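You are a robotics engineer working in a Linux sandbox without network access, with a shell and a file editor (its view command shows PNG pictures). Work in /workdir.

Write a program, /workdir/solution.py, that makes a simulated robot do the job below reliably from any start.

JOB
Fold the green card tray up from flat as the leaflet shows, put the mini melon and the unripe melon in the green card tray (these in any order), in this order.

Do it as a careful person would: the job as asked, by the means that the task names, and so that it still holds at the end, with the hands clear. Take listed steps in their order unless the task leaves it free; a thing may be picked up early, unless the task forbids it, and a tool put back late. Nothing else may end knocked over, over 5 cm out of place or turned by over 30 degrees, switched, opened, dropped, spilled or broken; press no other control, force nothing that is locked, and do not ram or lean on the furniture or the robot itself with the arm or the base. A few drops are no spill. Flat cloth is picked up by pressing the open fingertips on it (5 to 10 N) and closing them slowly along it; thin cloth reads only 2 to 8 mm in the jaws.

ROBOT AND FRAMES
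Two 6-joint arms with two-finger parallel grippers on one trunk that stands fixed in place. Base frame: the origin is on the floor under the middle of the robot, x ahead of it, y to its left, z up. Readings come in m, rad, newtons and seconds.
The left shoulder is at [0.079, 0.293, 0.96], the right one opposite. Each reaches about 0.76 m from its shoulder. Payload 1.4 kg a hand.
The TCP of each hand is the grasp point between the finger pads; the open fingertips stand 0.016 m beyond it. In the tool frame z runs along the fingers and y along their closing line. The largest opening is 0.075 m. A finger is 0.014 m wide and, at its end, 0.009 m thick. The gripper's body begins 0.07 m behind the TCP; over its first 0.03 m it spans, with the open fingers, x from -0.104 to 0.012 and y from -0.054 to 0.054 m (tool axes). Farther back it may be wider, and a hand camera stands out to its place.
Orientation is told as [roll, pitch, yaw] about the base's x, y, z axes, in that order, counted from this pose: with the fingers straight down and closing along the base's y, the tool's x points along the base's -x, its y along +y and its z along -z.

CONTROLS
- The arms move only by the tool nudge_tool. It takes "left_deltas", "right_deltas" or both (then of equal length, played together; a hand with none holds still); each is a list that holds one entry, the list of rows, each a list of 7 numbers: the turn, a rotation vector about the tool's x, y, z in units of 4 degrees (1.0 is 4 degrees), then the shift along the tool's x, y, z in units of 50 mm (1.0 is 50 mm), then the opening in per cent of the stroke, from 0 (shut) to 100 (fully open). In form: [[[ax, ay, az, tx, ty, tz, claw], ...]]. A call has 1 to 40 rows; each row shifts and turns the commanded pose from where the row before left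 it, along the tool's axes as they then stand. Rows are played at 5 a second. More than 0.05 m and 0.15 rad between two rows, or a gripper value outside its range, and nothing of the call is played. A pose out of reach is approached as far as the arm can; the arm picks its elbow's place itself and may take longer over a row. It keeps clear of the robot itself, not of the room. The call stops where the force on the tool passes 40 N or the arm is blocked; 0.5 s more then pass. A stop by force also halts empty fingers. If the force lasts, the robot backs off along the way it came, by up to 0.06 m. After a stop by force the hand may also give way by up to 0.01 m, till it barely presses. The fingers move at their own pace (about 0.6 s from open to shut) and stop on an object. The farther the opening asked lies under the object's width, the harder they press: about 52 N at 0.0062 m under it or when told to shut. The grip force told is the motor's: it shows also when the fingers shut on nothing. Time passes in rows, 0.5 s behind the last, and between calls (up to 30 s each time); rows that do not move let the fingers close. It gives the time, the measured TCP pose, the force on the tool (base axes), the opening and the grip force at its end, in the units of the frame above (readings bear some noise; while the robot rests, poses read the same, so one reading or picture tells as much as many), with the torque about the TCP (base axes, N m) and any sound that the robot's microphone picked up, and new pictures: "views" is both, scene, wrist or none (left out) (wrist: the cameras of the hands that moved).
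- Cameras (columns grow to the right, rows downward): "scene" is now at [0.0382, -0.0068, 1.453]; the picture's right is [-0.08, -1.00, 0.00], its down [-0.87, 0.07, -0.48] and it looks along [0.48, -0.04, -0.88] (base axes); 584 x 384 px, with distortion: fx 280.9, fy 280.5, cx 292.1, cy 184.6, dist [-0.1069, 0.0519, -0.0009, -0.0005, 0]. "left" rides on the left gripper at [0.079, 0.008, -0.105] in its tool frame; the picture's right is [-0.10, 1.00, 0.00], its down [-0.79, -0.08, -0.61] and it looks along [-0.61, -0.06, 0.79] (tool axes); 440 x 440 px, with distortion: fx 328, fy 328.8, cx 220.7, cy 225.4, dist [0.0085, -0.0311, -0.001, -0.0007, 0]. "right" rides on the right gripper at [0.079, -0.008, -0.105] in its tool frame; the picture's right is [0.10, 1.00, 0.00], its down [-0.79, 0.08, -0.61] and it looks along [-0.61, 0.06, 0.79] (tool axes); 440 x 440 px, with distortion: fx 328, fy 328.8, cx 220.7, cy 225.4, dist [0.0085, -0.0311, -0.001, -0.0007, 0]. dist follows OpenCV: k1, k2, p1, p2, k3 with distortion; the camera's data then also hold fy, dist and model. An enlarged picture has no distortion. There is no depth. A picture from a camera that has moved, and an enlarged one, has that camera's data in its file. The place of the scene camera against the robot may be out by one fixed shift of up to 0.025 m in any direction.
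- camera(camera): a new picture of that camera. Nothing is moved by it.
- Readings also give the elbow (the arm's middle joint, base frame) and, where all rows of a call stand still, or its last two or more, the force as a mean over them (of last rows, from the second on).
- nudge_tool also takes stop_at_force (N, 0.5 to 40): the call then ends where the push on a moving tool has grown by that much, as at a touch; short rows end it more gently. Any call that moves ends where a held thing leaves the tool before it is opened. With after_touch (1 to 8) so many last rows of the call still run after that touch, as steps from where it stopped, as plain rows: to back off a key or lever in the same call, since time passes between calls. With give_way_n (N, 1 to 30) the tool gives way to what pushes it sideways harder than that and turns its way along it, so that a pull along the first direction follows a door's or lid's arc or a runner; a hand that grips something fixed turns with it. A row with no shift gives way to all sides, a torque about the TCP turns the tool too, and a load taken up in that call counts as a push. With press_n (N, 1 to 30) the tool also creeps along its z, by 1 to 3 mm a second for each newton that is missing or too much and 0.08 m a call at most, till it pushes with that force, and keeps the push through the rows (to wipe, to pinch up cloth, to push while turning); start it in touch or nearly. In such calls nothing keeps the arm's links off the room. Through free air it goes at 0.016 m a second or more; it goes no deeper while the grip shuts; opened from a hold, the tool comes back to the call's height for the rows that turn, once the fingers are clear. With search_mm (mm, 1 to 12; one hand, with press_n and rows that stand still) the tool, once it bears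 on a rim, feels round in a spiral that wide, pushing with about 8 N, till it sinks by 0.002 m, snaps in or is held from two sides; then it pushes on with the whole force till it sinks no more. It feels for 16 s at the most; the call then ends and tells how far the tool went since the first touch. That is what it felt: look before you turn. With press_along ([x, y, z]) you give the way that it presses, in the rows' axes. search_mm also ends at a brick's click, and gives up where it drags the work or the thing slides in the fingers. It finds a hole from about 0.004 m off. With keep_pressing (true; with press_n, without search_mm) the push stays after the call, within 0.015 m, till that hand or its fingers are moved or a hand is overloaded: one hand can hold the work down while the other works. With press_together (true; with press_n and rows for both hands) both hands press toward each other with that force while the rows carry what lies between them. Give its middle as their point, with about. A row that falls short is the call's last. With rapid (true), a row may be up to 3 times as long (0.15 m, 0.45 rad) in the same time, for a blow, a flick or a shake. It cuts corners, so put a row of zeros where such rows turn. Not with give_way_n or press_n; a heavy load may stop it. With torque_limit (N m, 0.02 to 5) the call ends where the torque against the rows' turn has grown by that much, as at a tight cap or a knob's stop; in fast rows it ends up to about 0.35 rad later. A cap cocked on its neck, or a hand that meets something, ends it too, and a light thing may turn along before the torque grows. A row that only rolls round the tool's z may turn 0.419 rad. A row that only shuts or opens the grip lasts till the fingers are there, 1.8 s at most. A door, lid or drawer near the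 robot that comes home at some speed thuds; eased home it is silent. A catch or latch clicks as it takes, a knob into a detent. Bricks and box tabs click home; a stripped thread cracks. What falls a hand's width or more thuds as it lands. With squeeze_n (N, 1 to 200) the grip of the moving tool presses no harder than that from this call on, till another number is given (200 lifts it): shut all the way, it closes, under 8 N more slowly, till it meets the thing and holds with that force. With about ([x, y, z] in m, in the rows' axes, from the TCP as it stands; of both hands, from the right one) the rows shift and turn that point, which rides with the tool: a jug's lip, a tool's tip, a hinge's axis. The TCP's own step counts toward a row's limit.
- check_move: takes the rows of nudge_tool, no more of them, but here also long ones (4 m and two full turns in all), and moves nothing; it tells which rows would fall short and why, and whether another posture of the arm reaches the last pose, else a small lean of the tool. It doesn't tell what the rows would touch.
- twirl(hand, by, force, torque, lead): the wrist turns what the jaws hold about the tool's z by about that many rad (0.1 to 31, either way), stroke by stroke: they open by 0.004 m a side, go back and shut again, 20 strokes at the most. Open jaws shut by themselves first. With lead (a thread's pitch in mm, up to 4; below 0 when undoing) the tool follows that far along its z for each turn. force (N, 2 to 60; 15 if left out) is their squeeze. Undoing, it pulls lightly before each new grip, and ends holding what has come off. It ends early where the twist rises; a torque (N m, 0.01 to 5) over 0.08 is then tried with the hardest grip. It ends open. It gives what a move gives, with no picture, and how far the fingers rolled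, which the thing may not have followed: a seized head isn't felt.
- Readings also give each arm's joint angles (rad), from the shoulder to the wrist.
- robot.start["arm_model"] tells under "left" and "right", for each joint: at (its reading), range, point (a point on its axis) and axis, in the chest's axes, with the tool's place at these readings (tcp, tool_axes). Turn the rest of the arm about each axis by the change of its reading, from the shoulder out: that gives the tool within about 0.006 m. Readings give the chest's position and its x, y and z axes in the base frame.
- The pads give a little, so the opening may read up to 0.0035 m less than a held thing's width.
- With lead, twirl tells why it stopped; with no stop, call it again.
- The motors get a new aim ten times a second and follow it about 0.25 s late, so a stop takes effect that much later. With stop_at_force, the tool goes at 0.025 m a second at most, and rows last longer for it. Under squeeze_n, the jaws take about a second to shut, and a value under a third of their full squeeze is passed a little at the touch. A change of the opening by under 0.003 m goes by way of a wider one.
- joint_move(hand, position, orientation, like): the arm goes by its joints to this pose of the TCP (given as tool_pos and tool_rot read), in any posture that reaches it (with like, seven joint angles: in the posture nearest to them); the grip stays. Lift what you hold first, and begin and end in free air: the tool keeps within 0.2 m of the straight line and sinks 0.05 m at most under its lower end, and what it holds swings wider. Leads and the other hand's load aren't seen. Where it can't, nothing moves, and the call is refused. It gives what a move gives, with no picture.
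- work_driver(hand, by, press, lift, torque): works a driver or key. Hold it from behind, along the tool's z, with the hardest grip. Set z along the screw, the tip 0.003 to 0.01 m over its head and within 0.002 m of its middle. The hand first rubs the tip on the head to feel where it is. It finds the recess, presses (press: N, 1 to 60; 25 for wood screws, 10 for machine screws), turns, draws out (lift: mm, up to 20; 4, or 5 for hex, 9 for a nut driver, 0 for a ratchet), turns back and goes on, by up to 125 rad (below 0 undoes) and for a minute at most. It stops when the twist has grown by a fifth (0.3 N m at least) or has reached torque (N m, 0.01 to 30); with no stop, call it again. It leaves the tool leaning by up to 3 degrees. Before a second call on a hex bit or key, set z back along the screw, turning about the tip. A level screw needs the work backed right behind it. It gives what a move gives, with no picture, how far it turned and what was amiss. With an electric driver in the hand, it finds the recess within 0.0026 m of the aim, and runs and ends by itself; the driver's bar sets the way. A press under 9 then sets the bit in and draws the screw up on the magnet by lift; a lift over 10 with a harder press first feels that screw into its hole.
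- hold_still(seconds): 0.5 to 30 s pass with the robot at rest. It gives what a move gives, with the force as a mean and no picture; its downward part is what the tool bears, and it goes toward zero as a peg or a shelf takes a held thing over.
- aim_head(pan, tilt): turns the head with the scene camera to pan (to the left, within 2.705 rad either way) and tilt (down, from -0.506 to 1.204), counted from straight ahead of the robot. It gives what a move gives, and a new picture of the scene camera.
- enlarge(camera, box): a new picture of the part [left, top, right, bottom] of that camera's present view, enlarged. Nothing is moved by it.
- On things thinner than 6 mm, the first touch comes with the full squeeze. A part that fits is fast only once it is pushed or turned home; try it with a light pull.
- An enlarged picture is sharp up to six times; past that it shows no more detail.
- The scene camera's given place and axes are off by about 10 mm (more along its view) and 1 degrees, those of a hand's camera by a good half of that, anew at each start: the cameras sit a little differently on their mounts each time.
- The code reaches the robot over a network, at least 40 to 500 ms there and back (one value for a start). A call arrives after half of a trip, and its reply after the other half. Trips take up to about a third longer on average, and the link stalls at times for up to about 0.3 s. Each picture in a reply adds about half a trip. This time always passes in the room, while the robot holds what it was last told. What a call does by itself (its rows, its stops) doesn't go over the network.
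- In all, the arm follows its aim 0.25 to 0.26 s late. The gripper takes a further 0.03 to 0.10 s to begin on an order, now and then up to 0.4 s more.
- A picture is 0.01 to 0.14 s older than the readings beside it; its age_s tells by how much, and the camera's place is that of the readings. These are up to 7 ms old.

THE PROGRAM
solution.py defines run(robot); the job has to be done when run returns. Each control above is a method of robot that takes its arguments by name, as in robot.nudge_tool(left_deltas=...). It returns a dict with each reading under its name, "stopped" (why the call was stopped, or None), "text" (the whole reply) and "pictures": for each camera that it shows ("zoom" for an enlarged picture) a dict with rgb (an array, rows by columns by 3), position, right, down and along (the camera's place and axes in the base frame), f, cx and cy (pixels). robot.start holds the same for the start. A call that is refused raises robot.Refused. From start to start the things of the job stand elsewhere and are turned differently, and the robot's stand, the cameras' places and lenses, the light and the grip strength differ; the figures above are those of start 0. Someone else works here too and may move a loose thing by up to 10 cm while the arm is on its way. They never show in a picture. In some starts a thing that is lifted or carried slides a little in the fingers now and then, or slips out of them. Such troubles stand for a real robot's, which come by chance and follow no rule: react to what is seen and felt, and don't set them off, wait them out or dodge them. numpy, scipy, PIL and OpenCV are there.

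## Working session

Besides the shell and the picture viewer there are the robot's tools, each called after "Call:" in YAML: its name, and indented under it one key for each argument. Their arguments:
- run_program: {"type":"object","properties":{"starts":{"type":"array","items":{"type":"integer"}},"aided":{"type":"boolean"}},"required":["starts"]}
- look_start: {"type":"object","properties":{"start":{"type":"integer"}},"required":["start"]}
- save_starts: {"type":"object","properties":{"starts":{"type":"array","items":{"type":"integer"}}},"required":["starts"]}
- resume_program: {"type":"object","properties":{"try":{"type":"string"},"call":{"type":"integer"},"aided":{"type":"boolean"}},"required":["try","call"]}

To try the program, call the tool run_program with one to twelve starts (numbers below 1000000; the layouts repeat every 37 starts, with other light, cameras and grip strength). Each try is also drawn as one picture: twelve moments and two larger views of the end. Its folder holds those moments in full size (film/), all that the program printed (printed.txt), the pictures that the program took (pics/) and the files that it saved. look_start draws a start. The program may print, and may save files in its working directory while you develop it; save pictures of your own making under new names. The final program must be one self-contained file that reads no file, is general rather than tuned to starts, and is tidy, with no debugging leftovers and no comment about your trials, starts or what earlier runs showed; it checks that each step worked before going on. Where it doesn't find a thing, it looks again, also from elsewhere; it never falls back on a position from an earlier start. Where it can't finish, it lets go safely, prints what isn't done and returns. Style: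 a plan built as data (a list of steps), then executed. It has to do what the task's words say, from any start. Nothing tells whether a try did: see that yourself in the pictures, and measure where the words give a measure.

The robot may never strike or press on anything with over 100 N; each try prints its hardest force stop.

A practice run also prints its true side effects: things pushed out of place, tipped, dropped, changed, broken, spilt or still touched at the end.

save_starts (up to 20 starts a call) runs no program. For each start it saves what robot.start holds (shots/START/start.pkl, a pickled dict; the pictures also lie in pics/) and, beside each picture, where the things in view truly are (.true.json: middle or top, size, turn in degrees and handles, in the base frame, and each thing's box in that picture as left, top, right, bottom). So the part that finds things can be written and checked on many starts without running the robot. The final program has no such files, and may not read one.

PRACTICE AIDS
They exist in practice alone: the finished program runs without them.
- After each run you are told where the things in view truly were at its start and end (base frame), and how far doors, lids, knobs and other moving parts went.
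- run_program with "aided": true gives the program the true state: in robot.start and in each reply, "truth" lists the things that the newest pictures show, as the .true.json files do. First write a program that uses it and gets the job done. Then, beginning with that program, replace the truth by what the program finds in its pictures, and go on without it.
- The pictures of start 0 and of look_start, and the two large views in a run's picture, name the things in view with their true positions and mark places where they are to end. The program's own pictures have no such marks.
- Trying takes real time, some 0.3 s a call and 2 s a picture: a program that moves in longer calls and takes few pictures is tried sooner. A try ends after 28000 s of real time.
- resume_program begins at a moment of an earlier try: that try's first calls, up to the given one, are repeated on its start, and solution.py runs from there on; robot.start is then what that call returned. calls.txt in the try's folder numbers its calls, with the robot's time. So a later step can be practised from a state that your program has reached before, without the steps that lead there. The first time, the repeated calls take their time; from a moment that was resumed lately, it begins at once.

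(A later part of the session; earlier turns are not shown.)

```bash
cd /workdir && cat src/e_see.py
```

```text
# ------------------------------------------------------------------ seeing

GREEN, WARM = 0.11, 0.2  # log colour ratios, against grey, from which a pixel is card or else table and cut edge
MELON_HEIGHT = TABLE + 0.03
CUT_EDGES = {"wall": (1,), "ear": (0, 1, 2, 3), "outer": (0, 2), "strip": (0, 2), "inner": (0, 1, 2)}
CREASE_RANGES = {"wall": (0, 110), "ear": (-36, 120), "outer": (0, 96), "inner": (-6, 182)}


def colour_ratios(rgb):
    """Per pixel, in logarithms: green over red, red over blue, and brightness."""
    red, green, blue = np.moveaxis(np.log(cv2.GaussianBlur(rgb.astype(np.float32), (0, 0), 0.8) + 6), -1, 0)
    return np.dstack([green - red, red - blue, green])


def colour_cast(picture):
    """The ratios of grey in a camera: the robot, which is in every picture, is the least warm of what is not green."""
    ratios = colour_ratios(picture["rgb"]).reshape(-1, 3)
    ratios = ratios[ratios[:, 0] < 0]
    return np.median(ratios[ratios[:, 1] < np.percentile(ratios[:, 1], 25)], 0) * np.float32([1, 1, 0])


@dataclass
class View:
    """A picture without distortion and its camera, which may be off by a shift and a turn about the pivot."""
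    ratios: np.ndarray
    f: float
    centre: np.ndarray
    position: np.ndarray
    R: np.ndarray
    pivot: np.ndarray
    doubt: np.ndarray

    @classmethod
    def of(cls, picture, cast, doubt):
        rgb, f, centre = picture["rgb"], picture["f"], np.array([picture["cx"], picture["cy"]])
        lens = np.array([[f, 0, centre[0]], [0, picture.get("fy", f), centre[1]], [0, 0, 1]])
        plain = np.array([[f, 0, centre[0]], [0, f, centre[1]], [0, 0, 1]])
        ratios = cv2.undistort(colour_ratios(rgb) - cast, lens, np.array(picture.get("dist", np.zeros(5)), float), None, plain)
        position, R = np.array(picture["position"]), np.column_stack([picture[way] for way in ("right", "down", "along")])
        return cls(ratios, f, centre, position, Rotation.from_matrix(R).as_matrix(), position, np.repeat(doubt, 3))

    def moved(self, error):
        spin, pivot = turn(error[3:]), self.pivot + error[:3]
        return replace(self, position=pivot + spin @ (self.position - self.pivot), R=spin @ self.R, pivot=pivot)

    def project(self, points):
        """Pixels of points, and the pixels that a metre spans there."""
        local = (points - self.position) @ self.R
        scale = self.f / np.maximum(local[..., 2], 1e-3)
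        return self.centre + local[..., :2] * each(scale), scale

    def rays(self, pixels):
        return np.concatenate([(pixels - self.centre) / self.f, np.ones_like(pixels[..., :1])], -1) @ self.R.T

    def at_height(self, pixels, height):
        rays = self.rays(pixels)
        return self.position + rays * each((height - self.position[2]) / rays[..., 2])

    def sample(self, pixels, image=None):
        """Values at a table of pixels; zero, which is grey, outside the picture."""
        return cv2.remap(self.ratios if image is None else image, np.clip(pixels, -9, 9999).astype(np.float32), None, cv2.INTER_LINEAR)

    def covered(self, balls):
        """The part of the picture that these balls fill."""
        mask, ahead = np.zeros(self.ratios.shape[:2], np.uint8), (balls[:, :3] - self.position) @ self.R[:, 2] > balls[:, 3] + 0.02
        for pixel, scale, radius in zip(*self.project(balls[ahead, :3]), balls[ahead, 3]):
            cv2.circle(mask, pixel.astype(int).tolist(), int(radius * scale) + 2, 1, -1)
        return mask > 0

    def card_map(self):
        """1 where the picture shows green card, -1 where it shows the table, 0 where something else hides them."""
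        greenness, warmth = self.ratios[..., 0], self.ratios[..., 1]
        return np.float32((greenness > 2 * GREEN) & (warmth < WARM)) - ((greenness < 0) & (warmth > WARM))


class Card:
    """The panels as prisms, each in its own axes, and points along the rims of their faces."""
    names = list(Tray(0, 0, 0).panels())

    def __init__(self):
        planes, cut, rims = [], [], []
        for index, (name, (*_, outline)) in enumerate(Tray(0, 0, 0).panels().items()):
            sides = list(zip(outline, np.roll(outline, -1, 0)))
            normals = [unit(np.array([b[1] - a[1], a[0] - b[0], 0])) for a, b in sides]
            planes.append([[*n, n[:2] @ a] for n, (a, _) in zip(normals, sides)] + [[0, 0, s, CARD / 2] for s in (1, -1, 1)][:7 - len(sides)])
            cut.append([k in CUT_EDGES.get(name[0], ()) for k in range(7)])
            for (a, b), s in product(sides, SIDES):
                count = int(np.ceil(length(b - a) / 0.006))
                rims += [[index, *a + (b - a) * (k + 0.5) / count, s * CARD / 2, *unit(b - a), 0] for k in range(count)]
        self.planes, self.cut, rims = np.array(planes), np.array(cut), np.array(rims)
        self.panel, self.point, self.tangent = rims[:, 0].astype(int), rims[:, 1:4], rims[:, 4:]

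    @staticmethod
    def frames(tray):
        hinge, rising, along = (np.array(column) for column in list(zip(*tray.panels().values()))[:3])
        return hinge, np.stack([rising, along, np.cross(rising, along)], -1)

    def place(self, frames, chosen):
        hinge, R = (values[self.panel[chosen]] for values in frames)
        return hinge + (R @ each(self.point[chosen]))[..., 0], (R @ each(self.tangent[chosen]))[..., 0]

    def cast(self, frames, origin, rays):
        """For each ray the panel that it meets first (else -1), and whether it meets green there."""
        hinge, R = frames
        normals = self.planes[..., :3] @ np.swapaxes(R, 1, 2)
        slope = (rays @ normals.reshape(-1, 3).T).reshape(len(rays), -1, 7) + 1e-12
        reach = (self.planes[..., 3] + dot(normals, (hinge - origin)[:, None])) / slope
        entering = np.where(slope < 0, reach, 0)
        enter, leave = entering.max(-1), np.where(slope > 0, reach, np.inf).min(-1)
        first, ray = np.where(enter < leave, enter, np.inf).argmin(1), np.arange(len(rays))
        met = (enter < leave)[ray, first]
        return np.where(met, first, -1), met & ~self.cut[first, entering[ray, first].argmax(-1)]

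    def borders(self, tray, view, panels=None):
        """The rim points at which the view should show green give way to table or cut edge: (index, pixel, normal, scale)."""
        frames = self.frames(tray)
        chosen = np.flatnonzero(np.isin(self.panel, [self.names.index(name) for name in panels or self.names]))
        points, tangents = self.place(frames, chosen)
        pixels, scale = view.project(points)
        along = view.project(points + tangents * 0.001)[0] - pixels
        normals = unit(along[:, ::-1] * [1, -1] + 1e-9)
        shown = (pixels > 3).all(1) & (pixels < np.array(view.ratios.shape[1::-1]) - 3).all(1) & (length(along) > 0.0003 * scale)
        chosen, pixels, normals, scale = (values[shown] for values in (chosen, pixels, normals, scale))
        if not len(chosen):
            return chosen, pixels, normals, scale
        probe, own = normals * each(np.maximum(0.0014 * scale, 2.0)), self.panel[chosen]
        (behind, green_behind), (ahead, green_ahead) = (self.cast(frames, view.position, view.rays(pixels + s * probe)) for s in SIDES)
        facing = dot(frames[1][own, :, 2], view.position - frames[0][own]) * self.point[chosen, 2] > 0
        border = (green_behind != green_ahead) & ((behind == own) | (ahead == own)) & (facing | (np.where(green_behind, behind, ahead) != own))
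        return tuple(values[border] for values in (chosen, pixels, normals * each(np.where(green_behind, 1, -1)), scale))


MODEL = Card()


def border_offsets(view, pixels, normals, scale, reach):
    """How far out from each point the picture's nearest such border lies (else infinite), and whether the spot is hidden."""
    if not len(pixels):
        return np.zeros(0), np.zeros(0, bool)
    count = int(reach * np.median(scale)) + 5
    offsets = np.arange(-count, count + 1)
    greenness, warmth, _ = np.moveaxis(view.sample(pixels[:, None] + each(offsets) * normals[:, None]), -1, 0)
    card, brown = (greenness > 1.5 * GREEN) & (warmth < 1.5 * WARM), (greenness < GREEN) & (warmth > WARM)
    before, after = greenness[:, 3:-4] - GREEN, greenness[:, 4:-3] - GREEN
    found = (before > 0) & (after <= 0) & (card[:, :-7] | card[:, 2:-5]) & (brown[:, 7:] | brown[:, 5:-2])
    where = np.where(found, offsets[3:-4] + before / np.maximum(before - after, 1e-6), np.inf) / each(scale)
    hidden = ~(card | brown)[:, [count - 4, count + 4]].all(1)
    return where[np.arange(len(where)), np.abs(where).argmin(1)], hidden


def agreement(tray, views, panels=None, tolerance=0.002):
    """The length of border, in points, that the views bear out, and that they should."""
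    borne, due = 0.0, 0.0
    for view in views:
        offsets, hidden = border_offsets(view, *MODEL.borders(tray, view, panels)[1:], 3 * tolerance)
        fits = np.exp(-0.5 * (offsets / tolerance) ** 2)
        borne, due = borne + fits.sum(), due + np.maximum(fits, ~hidden).sum()
    return borne, due


def merit(tray, views, panels=None, tolerance=0.002):
    borne, due = agreement(tray, views, panels, tolerance)
    return borne - 0.4 * due


def refine(tray, doubt, views, errors, reaches):
    """Fits the tray's place and creases and the cameras' errors to the borders; doubt tells how far each may be off."""
    prior = np.concatenate([tray.numbers(), np.zeros(6 * len(views))])
    doubt = np.concatenate([doubt, *(view.doubt for view in views)])
    x, size = np.concatenate([tray.numbers(), *errors]), len(tray.numbers())

    def state(x):
        return Tray.of(x[:size]), [view.moved(error) for view, error in zip(views, x[size:].reshape(-1, 6))]

    def misfits(x, matches):
        tray, views = state(x)
        frames = MODEL.frames(tray)
        return np.concatenate([dot(view.project(MODEL.place(frames, chosen)[0])[0] - target, normals)
                               for view, (chosen, target, normals) in zip(views, matches)])

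    for reach in reaches:
        now, matches = state(x), []
        for view in now[1]:
            chosen, pixels, normals, scale = MODEL.borders(now[0], view)
            offsets, _ = border_offsets(view, pixels, normals, scale, reach)
            chosen, pixels, normals, scale, offsets = (v[np.isfinite(offsets)] for v in (chosen, pixels, normals, scale, offsets))
            matches.append((chosen, pixels + normals * each(offsets * scale), normals / each(scale)))
        misfit = misfits(x, matches)
        slopes = np.column_stack([(misfits(x + 1e-5 * way, matches) - misfit) / 1e-5 for way in np.eye(len(x))])
        step = np.zeros(len(x))
        for _ in range(4):
            weight = 1 / (1 + ((misfit + slopes @ step) / (reach / 4)) ** 2) ** 2 / max(reach / 2, 0.0015) ** 2
            knowledge = slopes.T @ (slopes * each(weight)) + np.diag(doubt ** -2.0)
            step = np.linalg.solve(knowledge, (prior - x) / doubt ** 2 - slopes.T @ (weight * misfit))
        x = x + step
    return Tray.of(x[:size]), x[size:].reshape(-1, 6), np.sqrt(np.diag(np.linalg.inv(knowledge)))


FINGER_POINT = np.array([0.006, 0.001, 0.015])  # the point of a finger as its camera sees it, from the middle of its pad's plane


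def mount_error(view, pose):
    """How far a hand's camera sits from its given place, in tool axes, told by the open fingertips; None if they don't show."""
    greenness, warmth, brightness = np.moveaxis(view.ratios, -1, 0)
    tips = pose.p + np.array([(FINGER_POINT + [0, pose.opening / 2, 0]) * [1, s, 1] for s in SIDES]) @ pose.R.T
    seen = []
    for column, row in view.project(tips)[0].round().astype(int):
        window = np.s_[row - 35:row + 60, column - 35:column + 35]
        grey = (greenness[window] < 1.5 * GREEN) & (warmth[window] < WARM)
        if not grey[-20:].any() or grey[:10].mean() > 0.2:
            return None
        dark = grey & (brightness[window] < np.percentile(brightness[window][-20:][grey[-20:]], 75) + 0.45)
        _, labels = cv2.connectedComponents(cv2.morphologyEx(np.uint8(dark), cv2.MORPH_OPEN, np.ones((3, 3))))
        finger = labels == np.bincount(labels[-1], labels[-1] > 0).argmax()
        top = finger.any(1).argmax()
        if top == 0 or top > 70 or not 7 < finger[top + 12].sum() < 21 or finger[top + 2].sum() > 11:
            return None
        seen.append([column - 35 + np.nonzero(finger[top:top + 3])[1].mean(), row - 35 + top - 0.5])
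    rays = unit(view.rays(np.array(seen)))
    across = np.eye(3) - rays[:, :, None] * rays[:, None, :]
    position = np.linalg.solve(across.sum(0), (across @ each(tips)).sum(0))[:, 0]
    return (position - view.position) @ pose.R


def best_placing(points, weights, maps, guess, spread):
    """Where on the table (x, y, yaw) a set of weighted points gathers most from the (view, map) pairs, and how much."""
    best, step = np.array(guess, float), np.array([0.02, 0.02, 0.12])
    for counts in (np.ceil(spread / step), (3, 3, 3), (3, 3, 3)):
        xs, ys, yaws = (middle + size * np.arange(-count, count + 1) for middle, size, count in zip(best, step, counts))
        shifts = np.array([(x, y, TABLE) for x, y in product(xs, ys)])
        scores = np.array([sum(view.sample(view.project(shifts[:, None] + points @ turn(UP * yaw).T)[0], image) @ weights
                               for view, image in maps) for yaw in yaws])
        yaw, shift = np.unravel_index(scores.argmax(), scores.shape)
        best, step = np.array([*shifts[shift, :2], yaws[yaw]]), step / 3
    return best, scores.max()


def locate_tray(tray, views, spread):
    """The tray's rough place, from its green against the table all round it."""
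    frames = Card.frames(Tray(0, 0, 0, tray.angles))
    grid = np.array([(u, v, TABLE) for u in np.arange(-0.3, 0.31, 0.02) for v in np.arange(-0.18, 0.19, 0.02)])
    covered = MODEL.cast(frames, UP * 100, grid - UP * 100)[0] >= 0
    far = length(grid[:, None] - grid[covered]).min(1)
    points, weights = grid[far < 0.045] - UP * TABLE, np.where(covered, 1.0, -0.6)[far < 0.045]
    place, _ = best_placing(points, weights, [(view, view.card_map()) for view in views], (tray.x, tray.y, tray.yaw), spread)
    return Tray(*place, tray.angles)


def first_errors(tray, views, spread):
    """For each view, the level shift and turn of its camera that bring the tray roughly to where the picture shows it."""
    errors = []
    for view in views:
        shown = locate_tray(tray, [view], spread)
        spin = UP * (tray.yaw - shown.yaw)
        errors.append([*tray.at(0, 0) + turn(spin) @ (view.pivot - shown.at(0, 0)) - view.pivot, *spin])
    return np.array(errors)


def scan_crease(tray, crease, views):
    """The angle of a crease that the views bear out best; where they tell nothing, it stays."""
    kind, end = crease[:2]
    panels = {"wall": [crease, ("ear", -1, end), ("ear", 1, end)], "ear": [crease]}.get(kind, [("outer", end), ("strip", end), ("inner", end)])
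    angles = np.append(np.radians(np.arange(*CREASE_RANGES[kind], 4)), tray.angles[crease])
    merits = [merit(tray.folded({crease: angle}), views, panels, 0.003) - 3 * abs(angle - angles[-1]) for angle in angles]
    return tray.folded({crease: angles[np.argmax(merits)]})


@dataclass
class Sighting:
    """The tray, the errors of the views that it was fitted to, and the share of its borders that they bear out."""
    tray: Tray
    errors: np.ndarray
    share: float


def fit_tray(tray, creases, views, errors):
    """Fits the tray to the views; the creases named may be anywhere in their range."""
    doubt = np.array([0.015, 0.015, 0.08] + [0.2 if crease in creases else 0.03 for crease in CREASES])
    tray, errors, _ = refine(tray, doubt, views, errors, (0.016, 0.011, 0.007, 0.005))
    for crease in creases:
        tray = scan_crease(tray, crease, [view.moved(error) for view, error in zip(views, errors)])
    tray, errors, _ = refine(tray, doubt, views, errors, (0.006, 0.004, 0.003))
    borne, due = agreement(tray, [view.moved(error) for view, error in zip(views, errors)])
    return Sighting(tray, errors, borne / max(due, 40))


def find_leaflet(views, robot):
    """The leaflet: paper and green drawings, with neither just beside or below them."""
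    grid = np.array(list(product(np.arange(-0.255, 0.26, 0.03), np.arange(-0.045, 0.33, 0.03))))
    inside = (np.abs(grid[:, 0]) < 0.21) & (grid[:, 1] > 0)
    points = np.column_stack([np.where(grid[:, 1] > 0, 0.588, 1) * grid[:, 1], grid[:, 0], 0.809 * np.maximum(grid[:, 1], 0)])
    maps = []
    for view in views:
        greenness, warmth, brightness = np.moveaxis(view.ratios, -1, 0)
        table = (greenness < 0) & (warmth > 1.5 * WARM)
        paper = (warmth < WARM / 2) & (brightness > np.median(brightness[table]) - 0.1)
        drawn = cv2.dilate(np.uint8((greenness > GREEN) & (cv2.blur(np.float32(paper), (31, 31)) > 0.15)), np.ones((5, 5))) > 0
        maps.append((view, np.float32(np.where(drawn, 1.5, 0.5 * paper * ~view.covered(robot) - table))))
    (x, y, yaw), score = best_placing(points, np.where(inside, 1.0, -1.0), maps, (0.55, 0.1, 0), (0.35, 0.55, 1.6))
    return Leaflet(np.array([x, y, TABLE]), heading(yaw)), score


def find_melons(view, robot):
    """The melons that a view shows, by name, each with the share of its outline that is seen."""
    greenness, warmth, _ = np.moveaxis(view.ratios, -1, 0)
    fruit = cv2.morphologyEx(np.float32(greenness + warmth > 0.75), cv2.MORPH_OPEN, np.ones((3, 3)))
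    size = 2 * int(0.15 * np.sqrt(fruit.sum())) + 1
    green = cv2.blur((greenness + 0.08) * fruit, (size, size)) > 0
    blind = np.pad(view.covered(robot)[6:-6, 6:-6], 6, constant_values=True)
    found = {}
    for name, kind in (("mini melon", ~green), ("unripe melon", green)):
        outlines, _ = cv2.findContours(np.uint8(kind & (fruit > 0)), cv2.RETR_EXTERNAL, cv2.CHAIN_APPROX_NONE)
        hidden = blind | (cv2.dilate(fruit * ~kind, np.ones((5, 5))) > 0)
        for outline in sorted(outlines, key=cv2.contourArea)[-3:]:
            rim = outline[:, 0]
            centre = view.at_height(rim.mean(0), MELON_HEIGHT)
            scale = view.project(centre)[1]
            if 0.3 < cv2.contourArea(outline) / (np.pi * MELON_LONG * MELON_WIDE * scale ** 2) < 2 and 0.1 < centre[0] < 1:
                rim = rim[~hidden[rim[:, 1], rim[:, 0]]]
                if len(rim) > 12:
                    found[name] = fit_melon(view, rim, centre, scale)
    return found


def fit_melon(view, rim, centre, scale):
    """The lying ellipsoid whose outline runs through the rim's pixels."""
    rays, radii = view.rays(rim.astype(float)), np.array([MELON_LONG, MELON_WIDE, MELON_WIDE]) - 0.5 / scale

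    def misfits(x):
        squash = turn(UP * x[3]) / radii
        return MELON_WIDE * (length(np.cross((x[:3] - view.position) @ squash, unit(rays @ squash))) - 1)

    best = min((least_squares(lambda x: np.append(misfits(x) * np.sqrt(60 / len(rim)), 0.3 * (x[2] - MELON_HEIGHT)),
                              [*centre, yaw], loss="soft_l1", f_scale=0.001, x_scale=[0.01, 0.01, 0.01, 0.5]) for yaw in (0, 1, 2)),
               key=lambda fit: fit.cost)
    return Melon(best.x[:3], best.x[3]), (np.abs(misfits(best.x)) < 0.002 + 0.5 / scale).sum() / (6 * MELON_WIDE * scale)


class Eyes:
    """The cameras, and what has been learnt of their errors."""

    def __init__(self, rig):
        self.rig, pictures = rig, rig.robot.start["pictures"]
        self.casts = {camera: colour_cast(picture) for camera, picture in pictures.items()}
        self.mounts = {arm: [] for arm in ARMS}
        self.whole_scene = View.of(pictures["scene"], self.casts["scene"], (0.02, 0.02))
        self.scene_error, self.scene_doubt = np.zeros(6), (0.02, 0.02)

    def scene(self, around=None):
        """The scene camera's view, enlarged round some points if they are given."""
        if around is None:
            picture = self.rig.call("camera", camera="scene")["pictures"]["scene"]
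        else:
            pixels, scale = self.whole_scene.moved(self.scene_error).project(around)
            margin, size = 0.04 * scale.max(), np.array(self.whole_scene.ratios.shape[1::-1])
            box = [*np.clip(pixels.min(0) - margin, 0, size - 60), *np.clip(pixels.max(0) + margin, 60, size)]
            picture = self.rig.call("enlarge", camera="scene", box=[int(side) for side in box])["pictures"]["zoom"]
        return View.of(picture, self.casts["scene"], self.scene_doubt).moved(self.scene_error)

    def hand(self, arm):
        """A hand's view, whose errors count about the TCP."""
        view = View.of(self.rig.call("camera", camera=arm)["pictures"][arm], self.casts[arm], (0.007, 0.06))
        pose, mounts = self.rig.pose(arm), self.mounts[arm]
        if pose.opening > 0.072 and (mount := mount_error(view, pose)) is not None:
            mounts.append(mount)
        return replace(view, position=view.position + pose.R @ np.median([np.zeros(3), *mounts], 0), pivot=pose.p)

    def calibrate(self, hands):
        """Finds the flat tray, and learns from the hands' views of it how far the scene camera is off."""
        whole = self.scene()
        tray = locate_tray(HANDY_PLACE, [whole, *hands], (0.3, 0.4, np.pi / 2))
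        views = [self.scene(tray.corners()), *hands]
        seen = fit_tray(tray, (), views, first_errors(tray, views, (0.06, 0.06, 0.12)))
        self.scene_error, self.scene_doubt = self.scene_error + seen.errors[0], (0.001, 0.002)
        return seen

    def sight(self, tray, arms, creases, search):
        """Looks at the tray with the scene camera and these hands; if it isn't there, or if told so, all round that place."""
        hands, sightings = [self.hand(arm) for arm in arms], []
        for wide in (True,) if search else (False, True):
            guess = locate_tray(tray, [self.scene(), *hands], (0.14, 0.14, 0.7)) if wide else tray
            errors = np.vstack([np.zeros(6), *first_errors(guess, hands, (0.04, 0.04, 0.12))])
            sightings.append(fit_tray(guess, creases, [self.scene(guess.corners()), *hands], errors))
            if sightings[-1].share > 0.6:
                break
        return max(sightings, key=lambda seen: seen.share)
```

```bash
cd /workdir && cat src/f_steps.py
```

```text
# ------------------------------------------------------------------ doing the steps

MELONS = ("mini melon", "unripe melon")
DRAG_FORCE, MELON_SQUEEZE, CREASE_SECONDS, LOOKOUT = 6, 16, 8, 0.15
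PARKED = np.array([-0.45, -0.05, 1.45, 1.4, np.pi / 2, 0.0])


class Moved(StepFailed):
    """A thing is no longer where the stroke was planned for."""


def parked(arm, swing=PARKED[0]):
    return chain(arm, np.array([swing, *PARKED[1:]]), FULL_OPENING)[0]


class Job:
    """What is known of the table, and the actions of which the steps are made."""

    def __init__(self, robot):
        self.rig = Rig(robot)
        self.eyes = Eyes(self.rig)
        self.tray, self.leaflet, self.melons, self.support = None, None, {}, None
        self.holder, self.hold_force, self.held = None, 0, None
        self.clicks = dict.fromkeys(SIDES, 0)

    def obstacles(self, but=None):
        return [self.leaflet, *(melon for name, melon in self.melons.items() if name != but)]

    # ---- looking

    def look_round(self):
        """Views of the table from both hands, high above it."""
        views = []
        for arm in ARMS:
            self.travel(arm, parked(arm))
        for arm in ARMS:
            for swing in (0.05, 0.4, 0.75):
                self.travel(arm, parked(arm, swing))
                views.append(self.eyes.hand(arm))
            self.travel(arm, parked(arm))
        return views

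    def survey(self):
        """Finds the tray, the leaflet and the melons."""
        for arm in ARMS:
            self.rise(arm, 0.12)
        hands = self.look_round()
        seen = self.eyes.calibrate(hands)
        self.tray = seen.tray
        views = [self.eyes.scene(), *(view.moved(error) for view, error in zip(hands, seen.errors[1:]))]
        self.leaflet, _ = find_leaflet(views, self.robot_balls())
        self.note_melons(views)
        foot = [self.leaflet.foot + np.cross(UP, self.leaflet.back) * 0.2 * side for side in SIDES]
        rests = [melon.centre + heading(angle) * 0.04 for melon in self.melons.values() for angle in np.arange(8) * np.pi / 4]
        self.support = cv2.convexHull(np.float32([*self.tray.corners(), *foot, *rests])[:, :2].copy())

    def robot_balls(self):
        return np.vstack([self.rig.balls(arm) for arm in ARMS])

    def note_melons(self, views):
        """Keeps the best sight of each melon in these views, and tells which were seen."""
        found = [find_melons(view, self.robot_balls()) for view in views]
        sights = {name: max((each_view[name] for each_view in found if name in each_view), key=lambda sight: sight[1], default=None)
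                  for name in MELONS}
        seen = {name: sight[0] for name, sight in sights.items() if sight}
        self.melons.update(seen)
        return set(seen)

    def look(self, arms, creases=(), search=False):
        """Brings the tray up to date; gives how far the first of these hands truly is from where it reads."""
        seen = self.eyes.sight(self.tray, arms, creases, search)
        if seen.share < 0.4:
            raise StepFailed("the tray is not seen clearly")
        self.tray = seen.tray
        return seen.errors[1, :3]

    def lookout(self, arm, pose):
        """The pose above this one from which the hand's camera sees the most, as far as the other arm leaves room."""
        way = raised(arm, joints_for(arm, pose), TABLE + LOOKOUT)
        while len(way) > 2 and self.room_at(arm, way[-1], FULL_OPENING) < 0.012:
            way.pop()
        return chain(arm, way[-1], FULL_OPENING)[0]

    def line_up(self, posture, stroke_of):
        """Looks at the tray from above a stroke, and fits the posture to where the hand sees it."""
        arm, planned = posture.arm, self.tray
        lookout = self.lookout(arm, posture.pose(0))
        if self.held:
            self.travel(arm, lookout.opened(0.0), 0.13)
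        else:
            self.travel(arm, lookout)
        error = self.look([arm])
        if self.tray.distance_to(planned) > 0.02:
            raise Moved("the tray has moved")
        if not self.held:
            self.rig.move(arm, [lookout.opened(float(posture.pose(0).opening))] * 2)
        return replace(posture, shift=posture.shift - error, path=stroke_of(self.tray).path)

    def look_back(self, arm, creases=(), search=False):
        """Looks at the tray from above the place where a hand has just worked."""
        self.travel(arm, self.lookout(arm, self.rig.pose(arm)).opened(self.rig.told[arm].opening))
        self.look([arm], creases, search)

    # ---- getting about

    def room_at(self, arm, q, opening):
        balls = arm_balls(arm, q, opening)
        room = gap_between(balls, self.rig.balls(OTHER[arm])) - 0.022
        return min(room, room_in_scene(balls, self.obstacles() if self.leaflet else []).min())

    def travel(self, arm, goal, least_height=0.0):
        """Brings a hand through free air to a pose, by the first of several ways that keeps clear of everything."""
        rig = self.rig
        rig.resettle(arm)
        start, best, most = rig.told[arm], None, -np.inf
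        opening = max(rig.pose(arm).opening, goal.opening)
        first, last = rig.joints(arm), joints_for(arm, goal)
        if joint_room(last) < -0.02:
            raise StepFailed(f"a pose is out of the {arm} arm's reach")
        enough = min(0.015, self.room_at(arm, first, opening) - 0.002, self.room_at(arm, last, opening) - 0.002)
        for share, height in product((0, 0.5, 1), (least_height, 0.16, 0.23, 0.3)):
            out, back = raised(arm, first, TABLE + height), raised(arm, last, TABLE + height)
            middle = (out[-1] + back[-1]) / 2
            across = [out[-1], *([middle + share * (PARKED - middle)] if share else []), back[-1]]
            way = joint_way([*out[:-1], *across, *back[-2::-1]])
            room = self.room_at(arm, way, opening)
            if self.tray:
                room = min(room, self.tray.room_for(arm_balls(arm, joint_way(across), opening)).min() - 0.01)
            if room > most:
                best, most = way, room
            if room >= enough:
                break
        if most < min(enough, 0.002):
            raise StepFailed(f"the {arm} arm has no clear way")
        openings = np.linspace(start.opening, goal.opening, len(best))
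        rig.move(arm, [chain(arm, q, opening)[0] for q, opening in zip(best[1:-1], openings[1:])] + [goal])
        if rig.astray(arm) and length(rig.pose(arm).p - goal.p) < 0.04:
            rig.resettle(arm)
            rig.move(arm, [goal])
        if length(rig.pose(arm).p - goal.p) > 0.015:
            raise StepFailed(f"the {arm} hand did not get where it was sent")

    def descend(self, arm, goal):
        """From a lookout, straight down to a pose."""
        way = raised(arm, joints_for(arm, goal), self.rig.told[arm].tip[2] - 0.03)
        if joint_room(way[0]) < -0.02:
            raise StepFailed(f"a pose is out of the {arm} arm's reach")
        self.rig.move(arm, [chain(arm, q, goal.opening)[0] for q in way[::-1]])
        if length(self.rig.pose(arm).p - goal.p) > 0.012:
            raise StepFailed(f"the {arm} hand did not get down to its place")

    def rise(self, arm, by):
        pose, opening = self.rig.pose(arm), self.rig.told[arm].opening
        way = raised(arm, self.rig.joints(arm), pose.tip[2] + by)
        self.rig.move(arm, [chain(arm, q, opening)[0] for q in way[1:]], step=0.02)

    def make_way(self, posture):
        """Takes the other arm off if it is near a stroke."""
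        arm, other = posture.arm, OTHER[posture.arm]
        poses = [posture.pose(0), posture.pose(-1)]
        way = np.array([q for pose in poses for q in raised(arm, joints_for(arm, pose), TABLE + LOOKOUT)])
        if gap_between(self.rig.balls(other), arm_balls(arm, way, FULL_OPENING)) < 0.1:
            self.travel(other, parked(other))

    def let_go(self):
        if self.holder:
            if gap_between(*map(self.rig.balls, ARMS)) < 0.07:
                self.travel(OTHER[self.holder], parked(OTHER[self.holder]))
            arm, self.holder = self.holder, None
            self.rise(arm, 0.09)

    def back_off(self):
        """After trouble: frees both hands, the upper one first, and takes them out of the way, but for one with a melon."""
        rig, self.holder = self.rig, None
        arms = sorted(ARMS, key=lambda arm: -rig.pose(arm).tip[2])
        for arm in arms:
            pose = rig.pose(arm)
            rig.told[arm] = pose.opened(0.0 if self.holds(arm) else min(pose.opening + 0.015 * (pose.opening > 0.001), FULL_OPENING))
            rig.unsure.add(arm)
            with suppress(StepFailed):
                rig.move(arm, [rig.told[arm]] * 2)
                self.rise(arm, TABLE + 0.12 - pose.tip[2])
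        for arm in arms * 2:
            with suppress(StepFailed):
                if not self.holds(arm) and length(rig.pose(arm).p - parked(arm).p) > 0.02:
                    self.travel(arm, parked(arm))

    # ---- a place at which the arms can work

    def effort(self, steps, tray, limit=np.inf):
        """The cost of doing the steps in turn, beginning with this tray, the first counting most; it gives up above the limit."""
        total = 0.0
        for number, step in enumerate(steps):
            stroke = step.stroke(tray)
            total += min(plan_hold(step.hold(tray, stroke.trays), stroke, self.obstacles())[0], 7) ** 2 / (1 + number)
            if total > limit:
                break
            tray = tray.folded({crease: np.radians(angle) for crease, angle in step.result.items()})
        return total

    def may_stand(self, tray):
        """Whether the middle of the floor lies where there is surely table, and the card keeps clear of the other things."""
        floor = [tray.at(e * 0.1, s * 0.03)[:2] for e in SIDES for s in SIDES]
        if any(cv2.pointPolygonTest(self.support, numbers(corner), False) < 0 for corner in floor):
            return False
        rooms = []
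        for share in (0, 0.5, 1):
            corners = np.pad(self.tray.toward(tray, share).corners(), ((0, 0), (0, 1)))
            rooms.append(min(thing.room_for(corners).min() - 0.025 * (thing is not self.leaflet) for thing in self.obstacles()))
        return min(rooms) >= min(rooms[0], 0.02) - 0.002

    def handles(self):
        return [side for side in SIDES if self.tray.degrees("wall", side) > 70]

    def make_room(self, steps):
        """If the arms cannot do the first of these steps well where the tray is, slides it to a better place for all."""
        for _ in range(3):
            tray, goal = self.tray, None
            if (first := self.effort(steps[:1], tray)) < 2.7 ** 2:
                return
            least = self.effort(steps, tray) - 3
            grid = np.arange(-0.18, 0.19, 0.03)
            spins = np.radians(np.arange(-60, 61, 10)) if self.handles() else [0]
            places = [Tray(tray.x + x, tray.y + y, tray.yaw + spin, tray.angles) for x, y, spin in product(grid, grid, spins)]
            places.sort(key=lambda place: place.distance_to(HANDY_PLACE) + 0.3 * place.distance_to(tray))
            better = (place for place in islice(filter(self.may_stand, places), 200) if self.effort(steps[:1], place) < first - 1)
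            for place in islice(better, 20):
                toll = 20 * place.distance_to(tray)
                if (effort := self.effort(steps, place, least - toll) + toll) < least:
                    least, goal = effort, place
            if goal is None:
                return
            self.drag(goal)

    def drag(self, goal):
        """Slides the tray to a place, or as far toward it as one arm can."""
        rig, handles = self.rig, self.handles()
        self.let_go()
        for share in (1, 0.6, 0.3):
            near = self.tray.toward(goal, share)
            makers = [partial(wall_carry, goal=near, side=side) for side in handles] or [partial(floor_drag, goal=near)]
            (_, posture), maker = min(((plan_alone([(arm, maker(self.tray)) for arm in ARMS], self.obstacles()), maker) for maker in makers),
                                      key=lambda option: option[0][0])
            if posture:
                break
        else:
            raise StepFailed("no arm can slide the tray")
        self.make_way(posture)
        arm, posture = posture.arm, self.line_up(posture, maker)
        poses = [posture.pose(index) for index in range(len(posture.path))]
        if handles:
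            self.descend(arm, poses[0])
            rig.move(arm, [poses[0].opened(0.0)] * 3, squeeze_n=15)
            rig.move(arm, [pose.opened(0.0) for pose in poses], step=0.015)
            rig.move(arm, [poses[-1]] * 2, squeeze_n=200)
        else:
            self.descend(arm, poses[0].shifted(UP * 0.016))
            rig.move(arm, [poses[0].shifted(-UP * 0.002)], step=0.009)
            rig.play(arm, [pose.shifted(-UP * 0.002) for pose in [poses[0]] * 4 + poses], step=0.012,
                     press_n=DRAG_FORCE, press_along=numbers(-posture.R[2]))
            rig.unsure.add(arm)
        self.tray = near
        self.rise(arm, 0.04)
        self.look_back(arm, search=True)

    # ---- folding

    def beside_holder(self, stroke):
        """The cost of the free arm's best posture for a stroke, and that posture."""
        postures = Postures(OTHER[self.holder], stroke, self.obstacles())
        cost, index = postures.best_beside(self.rig.pose(self.holder).tip, self.rig.balls(self.holder), ARM_GAP - 0.007)
        return cost, None if index is None else postures[index]

    def get_set(self, step):
        """Sees that one hand holds the tray down for a step, and lines the other up above its stroke."""
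        rig, stroke = self.rig, step.stroke(self.tray)
        cost, hold = plan_hold(step.hold(self.tray, stroke.trays), stroke, self.obstacles())
        if not self.holder or not self.beside_holder(stroke)[0] < cost + 0.6:
            self.let_go()
            if hold is None:
                raise StepFailed("the arms cannot reach that part of the tray")
            self.make_way(hold)
            pose = replace(self.line_up(hold, lambda tray: step.hold(tray, [])), shift=hold.shift).pose(0)
            self.descend(hold.arm, pose.shifted(UP * 0.016))
            rig.move(hold.arm, [pose.shifted(-UP * 0.002)], step=0.009)
            self.holder, self.hold_force = hold.arm, 0
        if step.hold_force != self.hold_force:
            rig.bear_down(self.holder, step.hold_force)
            self.hold_force = step.hold_force
        _, posture = self.beside_holder(step.stroke(self.tray))
        if posture is None:
            raise StepFailed("the free arm finds no posture for its stroke")
        return self.line_up(posture, step.stroke)

    def set_before(self, posture):
        """Sets the fingertips a little before the start of a stroke; one that starts on the table is fitted to its felt height."""
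        first = posture.path[0]
        start = posture.pose(0).shifted(-first.lead * 0.014)
        if first.point[2] > TABLE + 0.005:
            self.descend(posture.arm, start)
            return posture
        self.descend(posture.arm, start.shifted(UP * 0.016))
        start = start.shifted(UP * (TABLE - first.point[2]))
        height = self.rig.touch_down(posture.arm, start, 0.009)
        return posture.shifted(UP * (-0.006 if height is None else height - start.p[2]))

    def push_through(self, step, seconds=0):
        """Runs a step's stroke and stays at its end, so that the crease takes a set."""
        posture = self.set_before(self.get_set(step))
        arm, first, start = posture.arm, posture.path[0], posture.pose(0)
        self.expect(step)
        self.rig.move(arm, [pushing(arm, start.shifted(first.lead * 0.014 * (t - 1)), first.force * t) for t in (0.33, 0.67)] + posture.aims())
        self.note("pushed", arm)
        if seconds:
            self.rig.wait(seconds)
        return posture

    def expect(self, step):
        self.tray = self.tray.folded({crease: np.radians(angle) for crease, angle in step.result.items()})

    def withdraw(self, step, arm, way, **options):
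        """Takes the hand off the card, and looks what has become of it."""
        self.rig.move(arm, way, step=0.015, **options)
        self.look_back(arm, step.creases())

    def lift_edge(self, step):
        posture = self.set_before(self.get_set(step))
        rig, arm, lead, start = self.rig, posture.arm, posture.path[0].lead, posture.pose(0)
        rig.move(arm, [pushing(arm, start.shifted(-lead * before), lead * push - UP * down)
                       for before, push, down in [(0.009, 1, 2), (0.004, 3, 2), (0, 5, 3), (0, 8, 3), (0, 10, 3), (0, 10, 1)]])
        beyond = lead @ (rig.pose(arm).tip - start.tip)
        self.note(f"at edge {beyond * 1e3:.0f} dz {posture.shift[2] * 1e3:.0f}", arm)
        if beyond < 0.02:
            self.expect(step)
            rig.move(arm, posture.shifted(lead * max(beyond - 0.002, 0)).aims())
            self.note("lifted", arm)
        here = Pose(rig.pose(arm).p, posture.R)
        self.withdraw(step, arm, [here.shifted(UP * 0.004), here.shifted(UP * 0.012 - lead * 0.036)])

    def fold_wall(self, step):
        posture = self.push_through(step, CREASE_SECONDS)
        out = -posture.path[0].lead
        self.withdraw(step, posture.arm, [posture.pose(-1).shifted(UP * up + out * off) for up, off in ((0.015, 0.012), (0.035, 0.035), (0.06, 0.05))])

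    def turn_ear(self, step):
        posture = self.push_through(step, CREASE_SECONDS)
        inward = posture.path[-1].lead
        self.withdraw(step, posture.arm, [posture.pose(index) for index in range(len(posture.path) - 1, -1, -2) if posture.path[index].lead @ inward > 0])

    def nudge(self, step):
        posture = self.push_through(step)
        self.withdraw(step, posture.arm, [posture.pose(0).shifted(-posture.path[0].lead * 0.012)])

    def raise_flap(self, step):
        posture = self.push_through(step, CREASE_SECONDS)
        out = -posture.path[0].lead
        self.withdraw(step, posture.arm, [posture.pose(-1).shifted(UP * up + out * off) for up, off in ((0.01, 0.04), (0.035, 0.06))])

    def roll_flap(self, step):
        """The stroke, and then a pinch that rises a little, so that the tabs pass over the floor."""
        rig, before = self.rig, self.rig.clicks
        posture = self.push_through(step)
        arm, last, out = posture.arm, posture.pose(-1), -posture.path[0].lead
        shut = last.shifted(out * (last.opening - 0.008) / 2 + UP * 0.003).opened(0.0)
        rig.move(arm, [shut.shifted(-out * 0.004)] * 2 + [shut] * 3)
        self.note("pinched", arm)
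        clear = shut.shifted(-out * 0.004).opened(0.035)
        rig.move(arm, [clear] * 3)
        self.clicks[step.end] = rig.clicks - before
        self.withdraw(step, arm, [clear.shifted(UP * 0.08)])

    def press_top(self, step):
        before = self.rig.clicks
        posture = self.get_set(step)
        self.descend(posture.arm, posture.pose(0).shifted(UP * 0.012))
        self.rig.move(posture.arm, posture.aims(), step=0.004)
        self.note("pressed", posture.arm)
        self.clicks[step.end] += self.rig.clicks - before
        self.withdraw(step, posture.arm, [posture.pose(0).shifted(UP * 0.02)])

    # ---- the melons

    def holds(self, arm):
        """Whether a hand has a melon in its jaws."""
        if self.held and self.rig.pose(self.held.arm).opening < 0.035:
            self.held = None
        return bool(self.held) and self.held.arm == arm

    def carries(self, name):
        return any(map(self.holds, ARMS)) and self.held.name == name

    def in_tray(self, name):
        return name in self.melons and (np.abs(self.tray.local(self.melons[name].centre)) < [HALF_LENGTH - 0.02, HALF_WIDTH - 0.012, 0.055]).all()

    def plan_grasp(self, name, arms, like=None):
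        choices = [(arm, melon_grasp(self.melons[name], arm, short, like)) for arm in arms for short in (0, 0.008, 0.014, 0.02, 0.025)]
        _, posture = plan_alone(choices, [Ground, self.tray, *self.obstacles(but=name)])
        if posture is None:
            raise StepFailed(f"no hand can reach the {name}")
        return posture

    def pick_melon(self, step):
        """Closes in on a melon in stages, looking at it anew at each."""
        rig, name = self.rig, step.melon
        self.let_go()
        if name not in self.melons and name not in self.note_melons([*self.look_round(), self.eyes.scene()]):
            raise StepFailed(f"the {name} is not seen")
        posture = self.plan_grasp(name, ARMS)
        arm = posture.arm
        self.make_way(posture)
        self.travel(arm, posture.pose(0))
        for stage in (1, 2):
            planned = self.melons.pop(name)
            if name not in self.note_melons([self.eyes.hand(arm)]) or length(self.melons[name].centre - planned.centre) > 0.035:
                self.rise(arm, 0.05)
                raise Moved(f"the {name} is not where it was")
            posture = self.plan_grasp(name, [arm], posture.R)
            rig.move(arm, [posture.pose(stage - 1), posture.pose(stage)], step=0.012)
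            self.note(f"stage {stage}", arm)
        grip = posture.pose(-1)
        rig.move(arm, [posture.pose(-2), grip], step=0.002)
        rig.move(arm, [grip.opened(0.0)] * 5, squeeze_n=MELON_SQUEEZE)
        axis = heading(self.melons.pop(name).yaw) @ posture.R
        self.held = Held(name, arm, rig.pose(arm).opening, posture.path[-1].short, np.arctan(axis[2] / axis[0]))
        self.note("gripped", arm)
        self.rise(arm, 0.05)
        self.note("risen", arm)

    def lay_melon(self, step):
        """Sets the held melon down on the tray's floor, and looks whether it lies there."""
        rig, held, arm = self.rig, self.held, self.held.arm

        def stroke(tray, u, spin):
            melon = Melon(tray.at(u, 0, CARD + MELON_WIDE + 0.003), tray.yaw + spin)
            room = min([tray.room_for(melon.balls(), ["floor"]).min(), *(thing.room_for(melon.balls()).min() for thing in self.obstacles())])
            return melon_lay(tray, melon, held, 100 * max(0.02 - room, 0) + 20 * (room < 0.002))

        makers = [partial(stroke, u=u, spin=spin) for u in (-0.075, -0.055, 0.055, 0.075) for spin in np.arange(12) * np.pi / 6]
        (_, posture), maker = min(((plan_alone([(arm, maker(self.tray))], self.obstacles()), maker) for maker in makers),
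                                  key=lambda option: option[0][0])
        if posture is None:
            raise StepFailed("the hand cannot get into the tray")
        self.make_way(posture)
        posture = self.line_up(posture, maker)
        pose = posture.pose(-1)
        self.descend(arm, pose.shifted(UP * 0.025).opened(0.0))
        height = rig.touch_down(arm, pose.opened(0.0), 0.018)
        posture = posture.shifted(UP * ((height or rig.pose(arm).p[2]) - pose.p[2]))
        self.note(f"laid {posture.shift[2] * 1e3:.0f}", arm)
        pose = posture.pose(-1)
        rig.move(arm, [pose.opened(0.0)] + [pose.opened(held.width + more) for more in (0.004, 0.008, 0.014)], squeeze_n=200)
        self.held = None
        rig.move(arm, [posture.pose(0)], step=0.012)
        self.travel(arm, self.lookout(arm, rig.pose(arm)))
        self.look([arm])
        self.note_melons([self.eyes.hand(arm), self.eyes.scene(self.tray.corners())])
```

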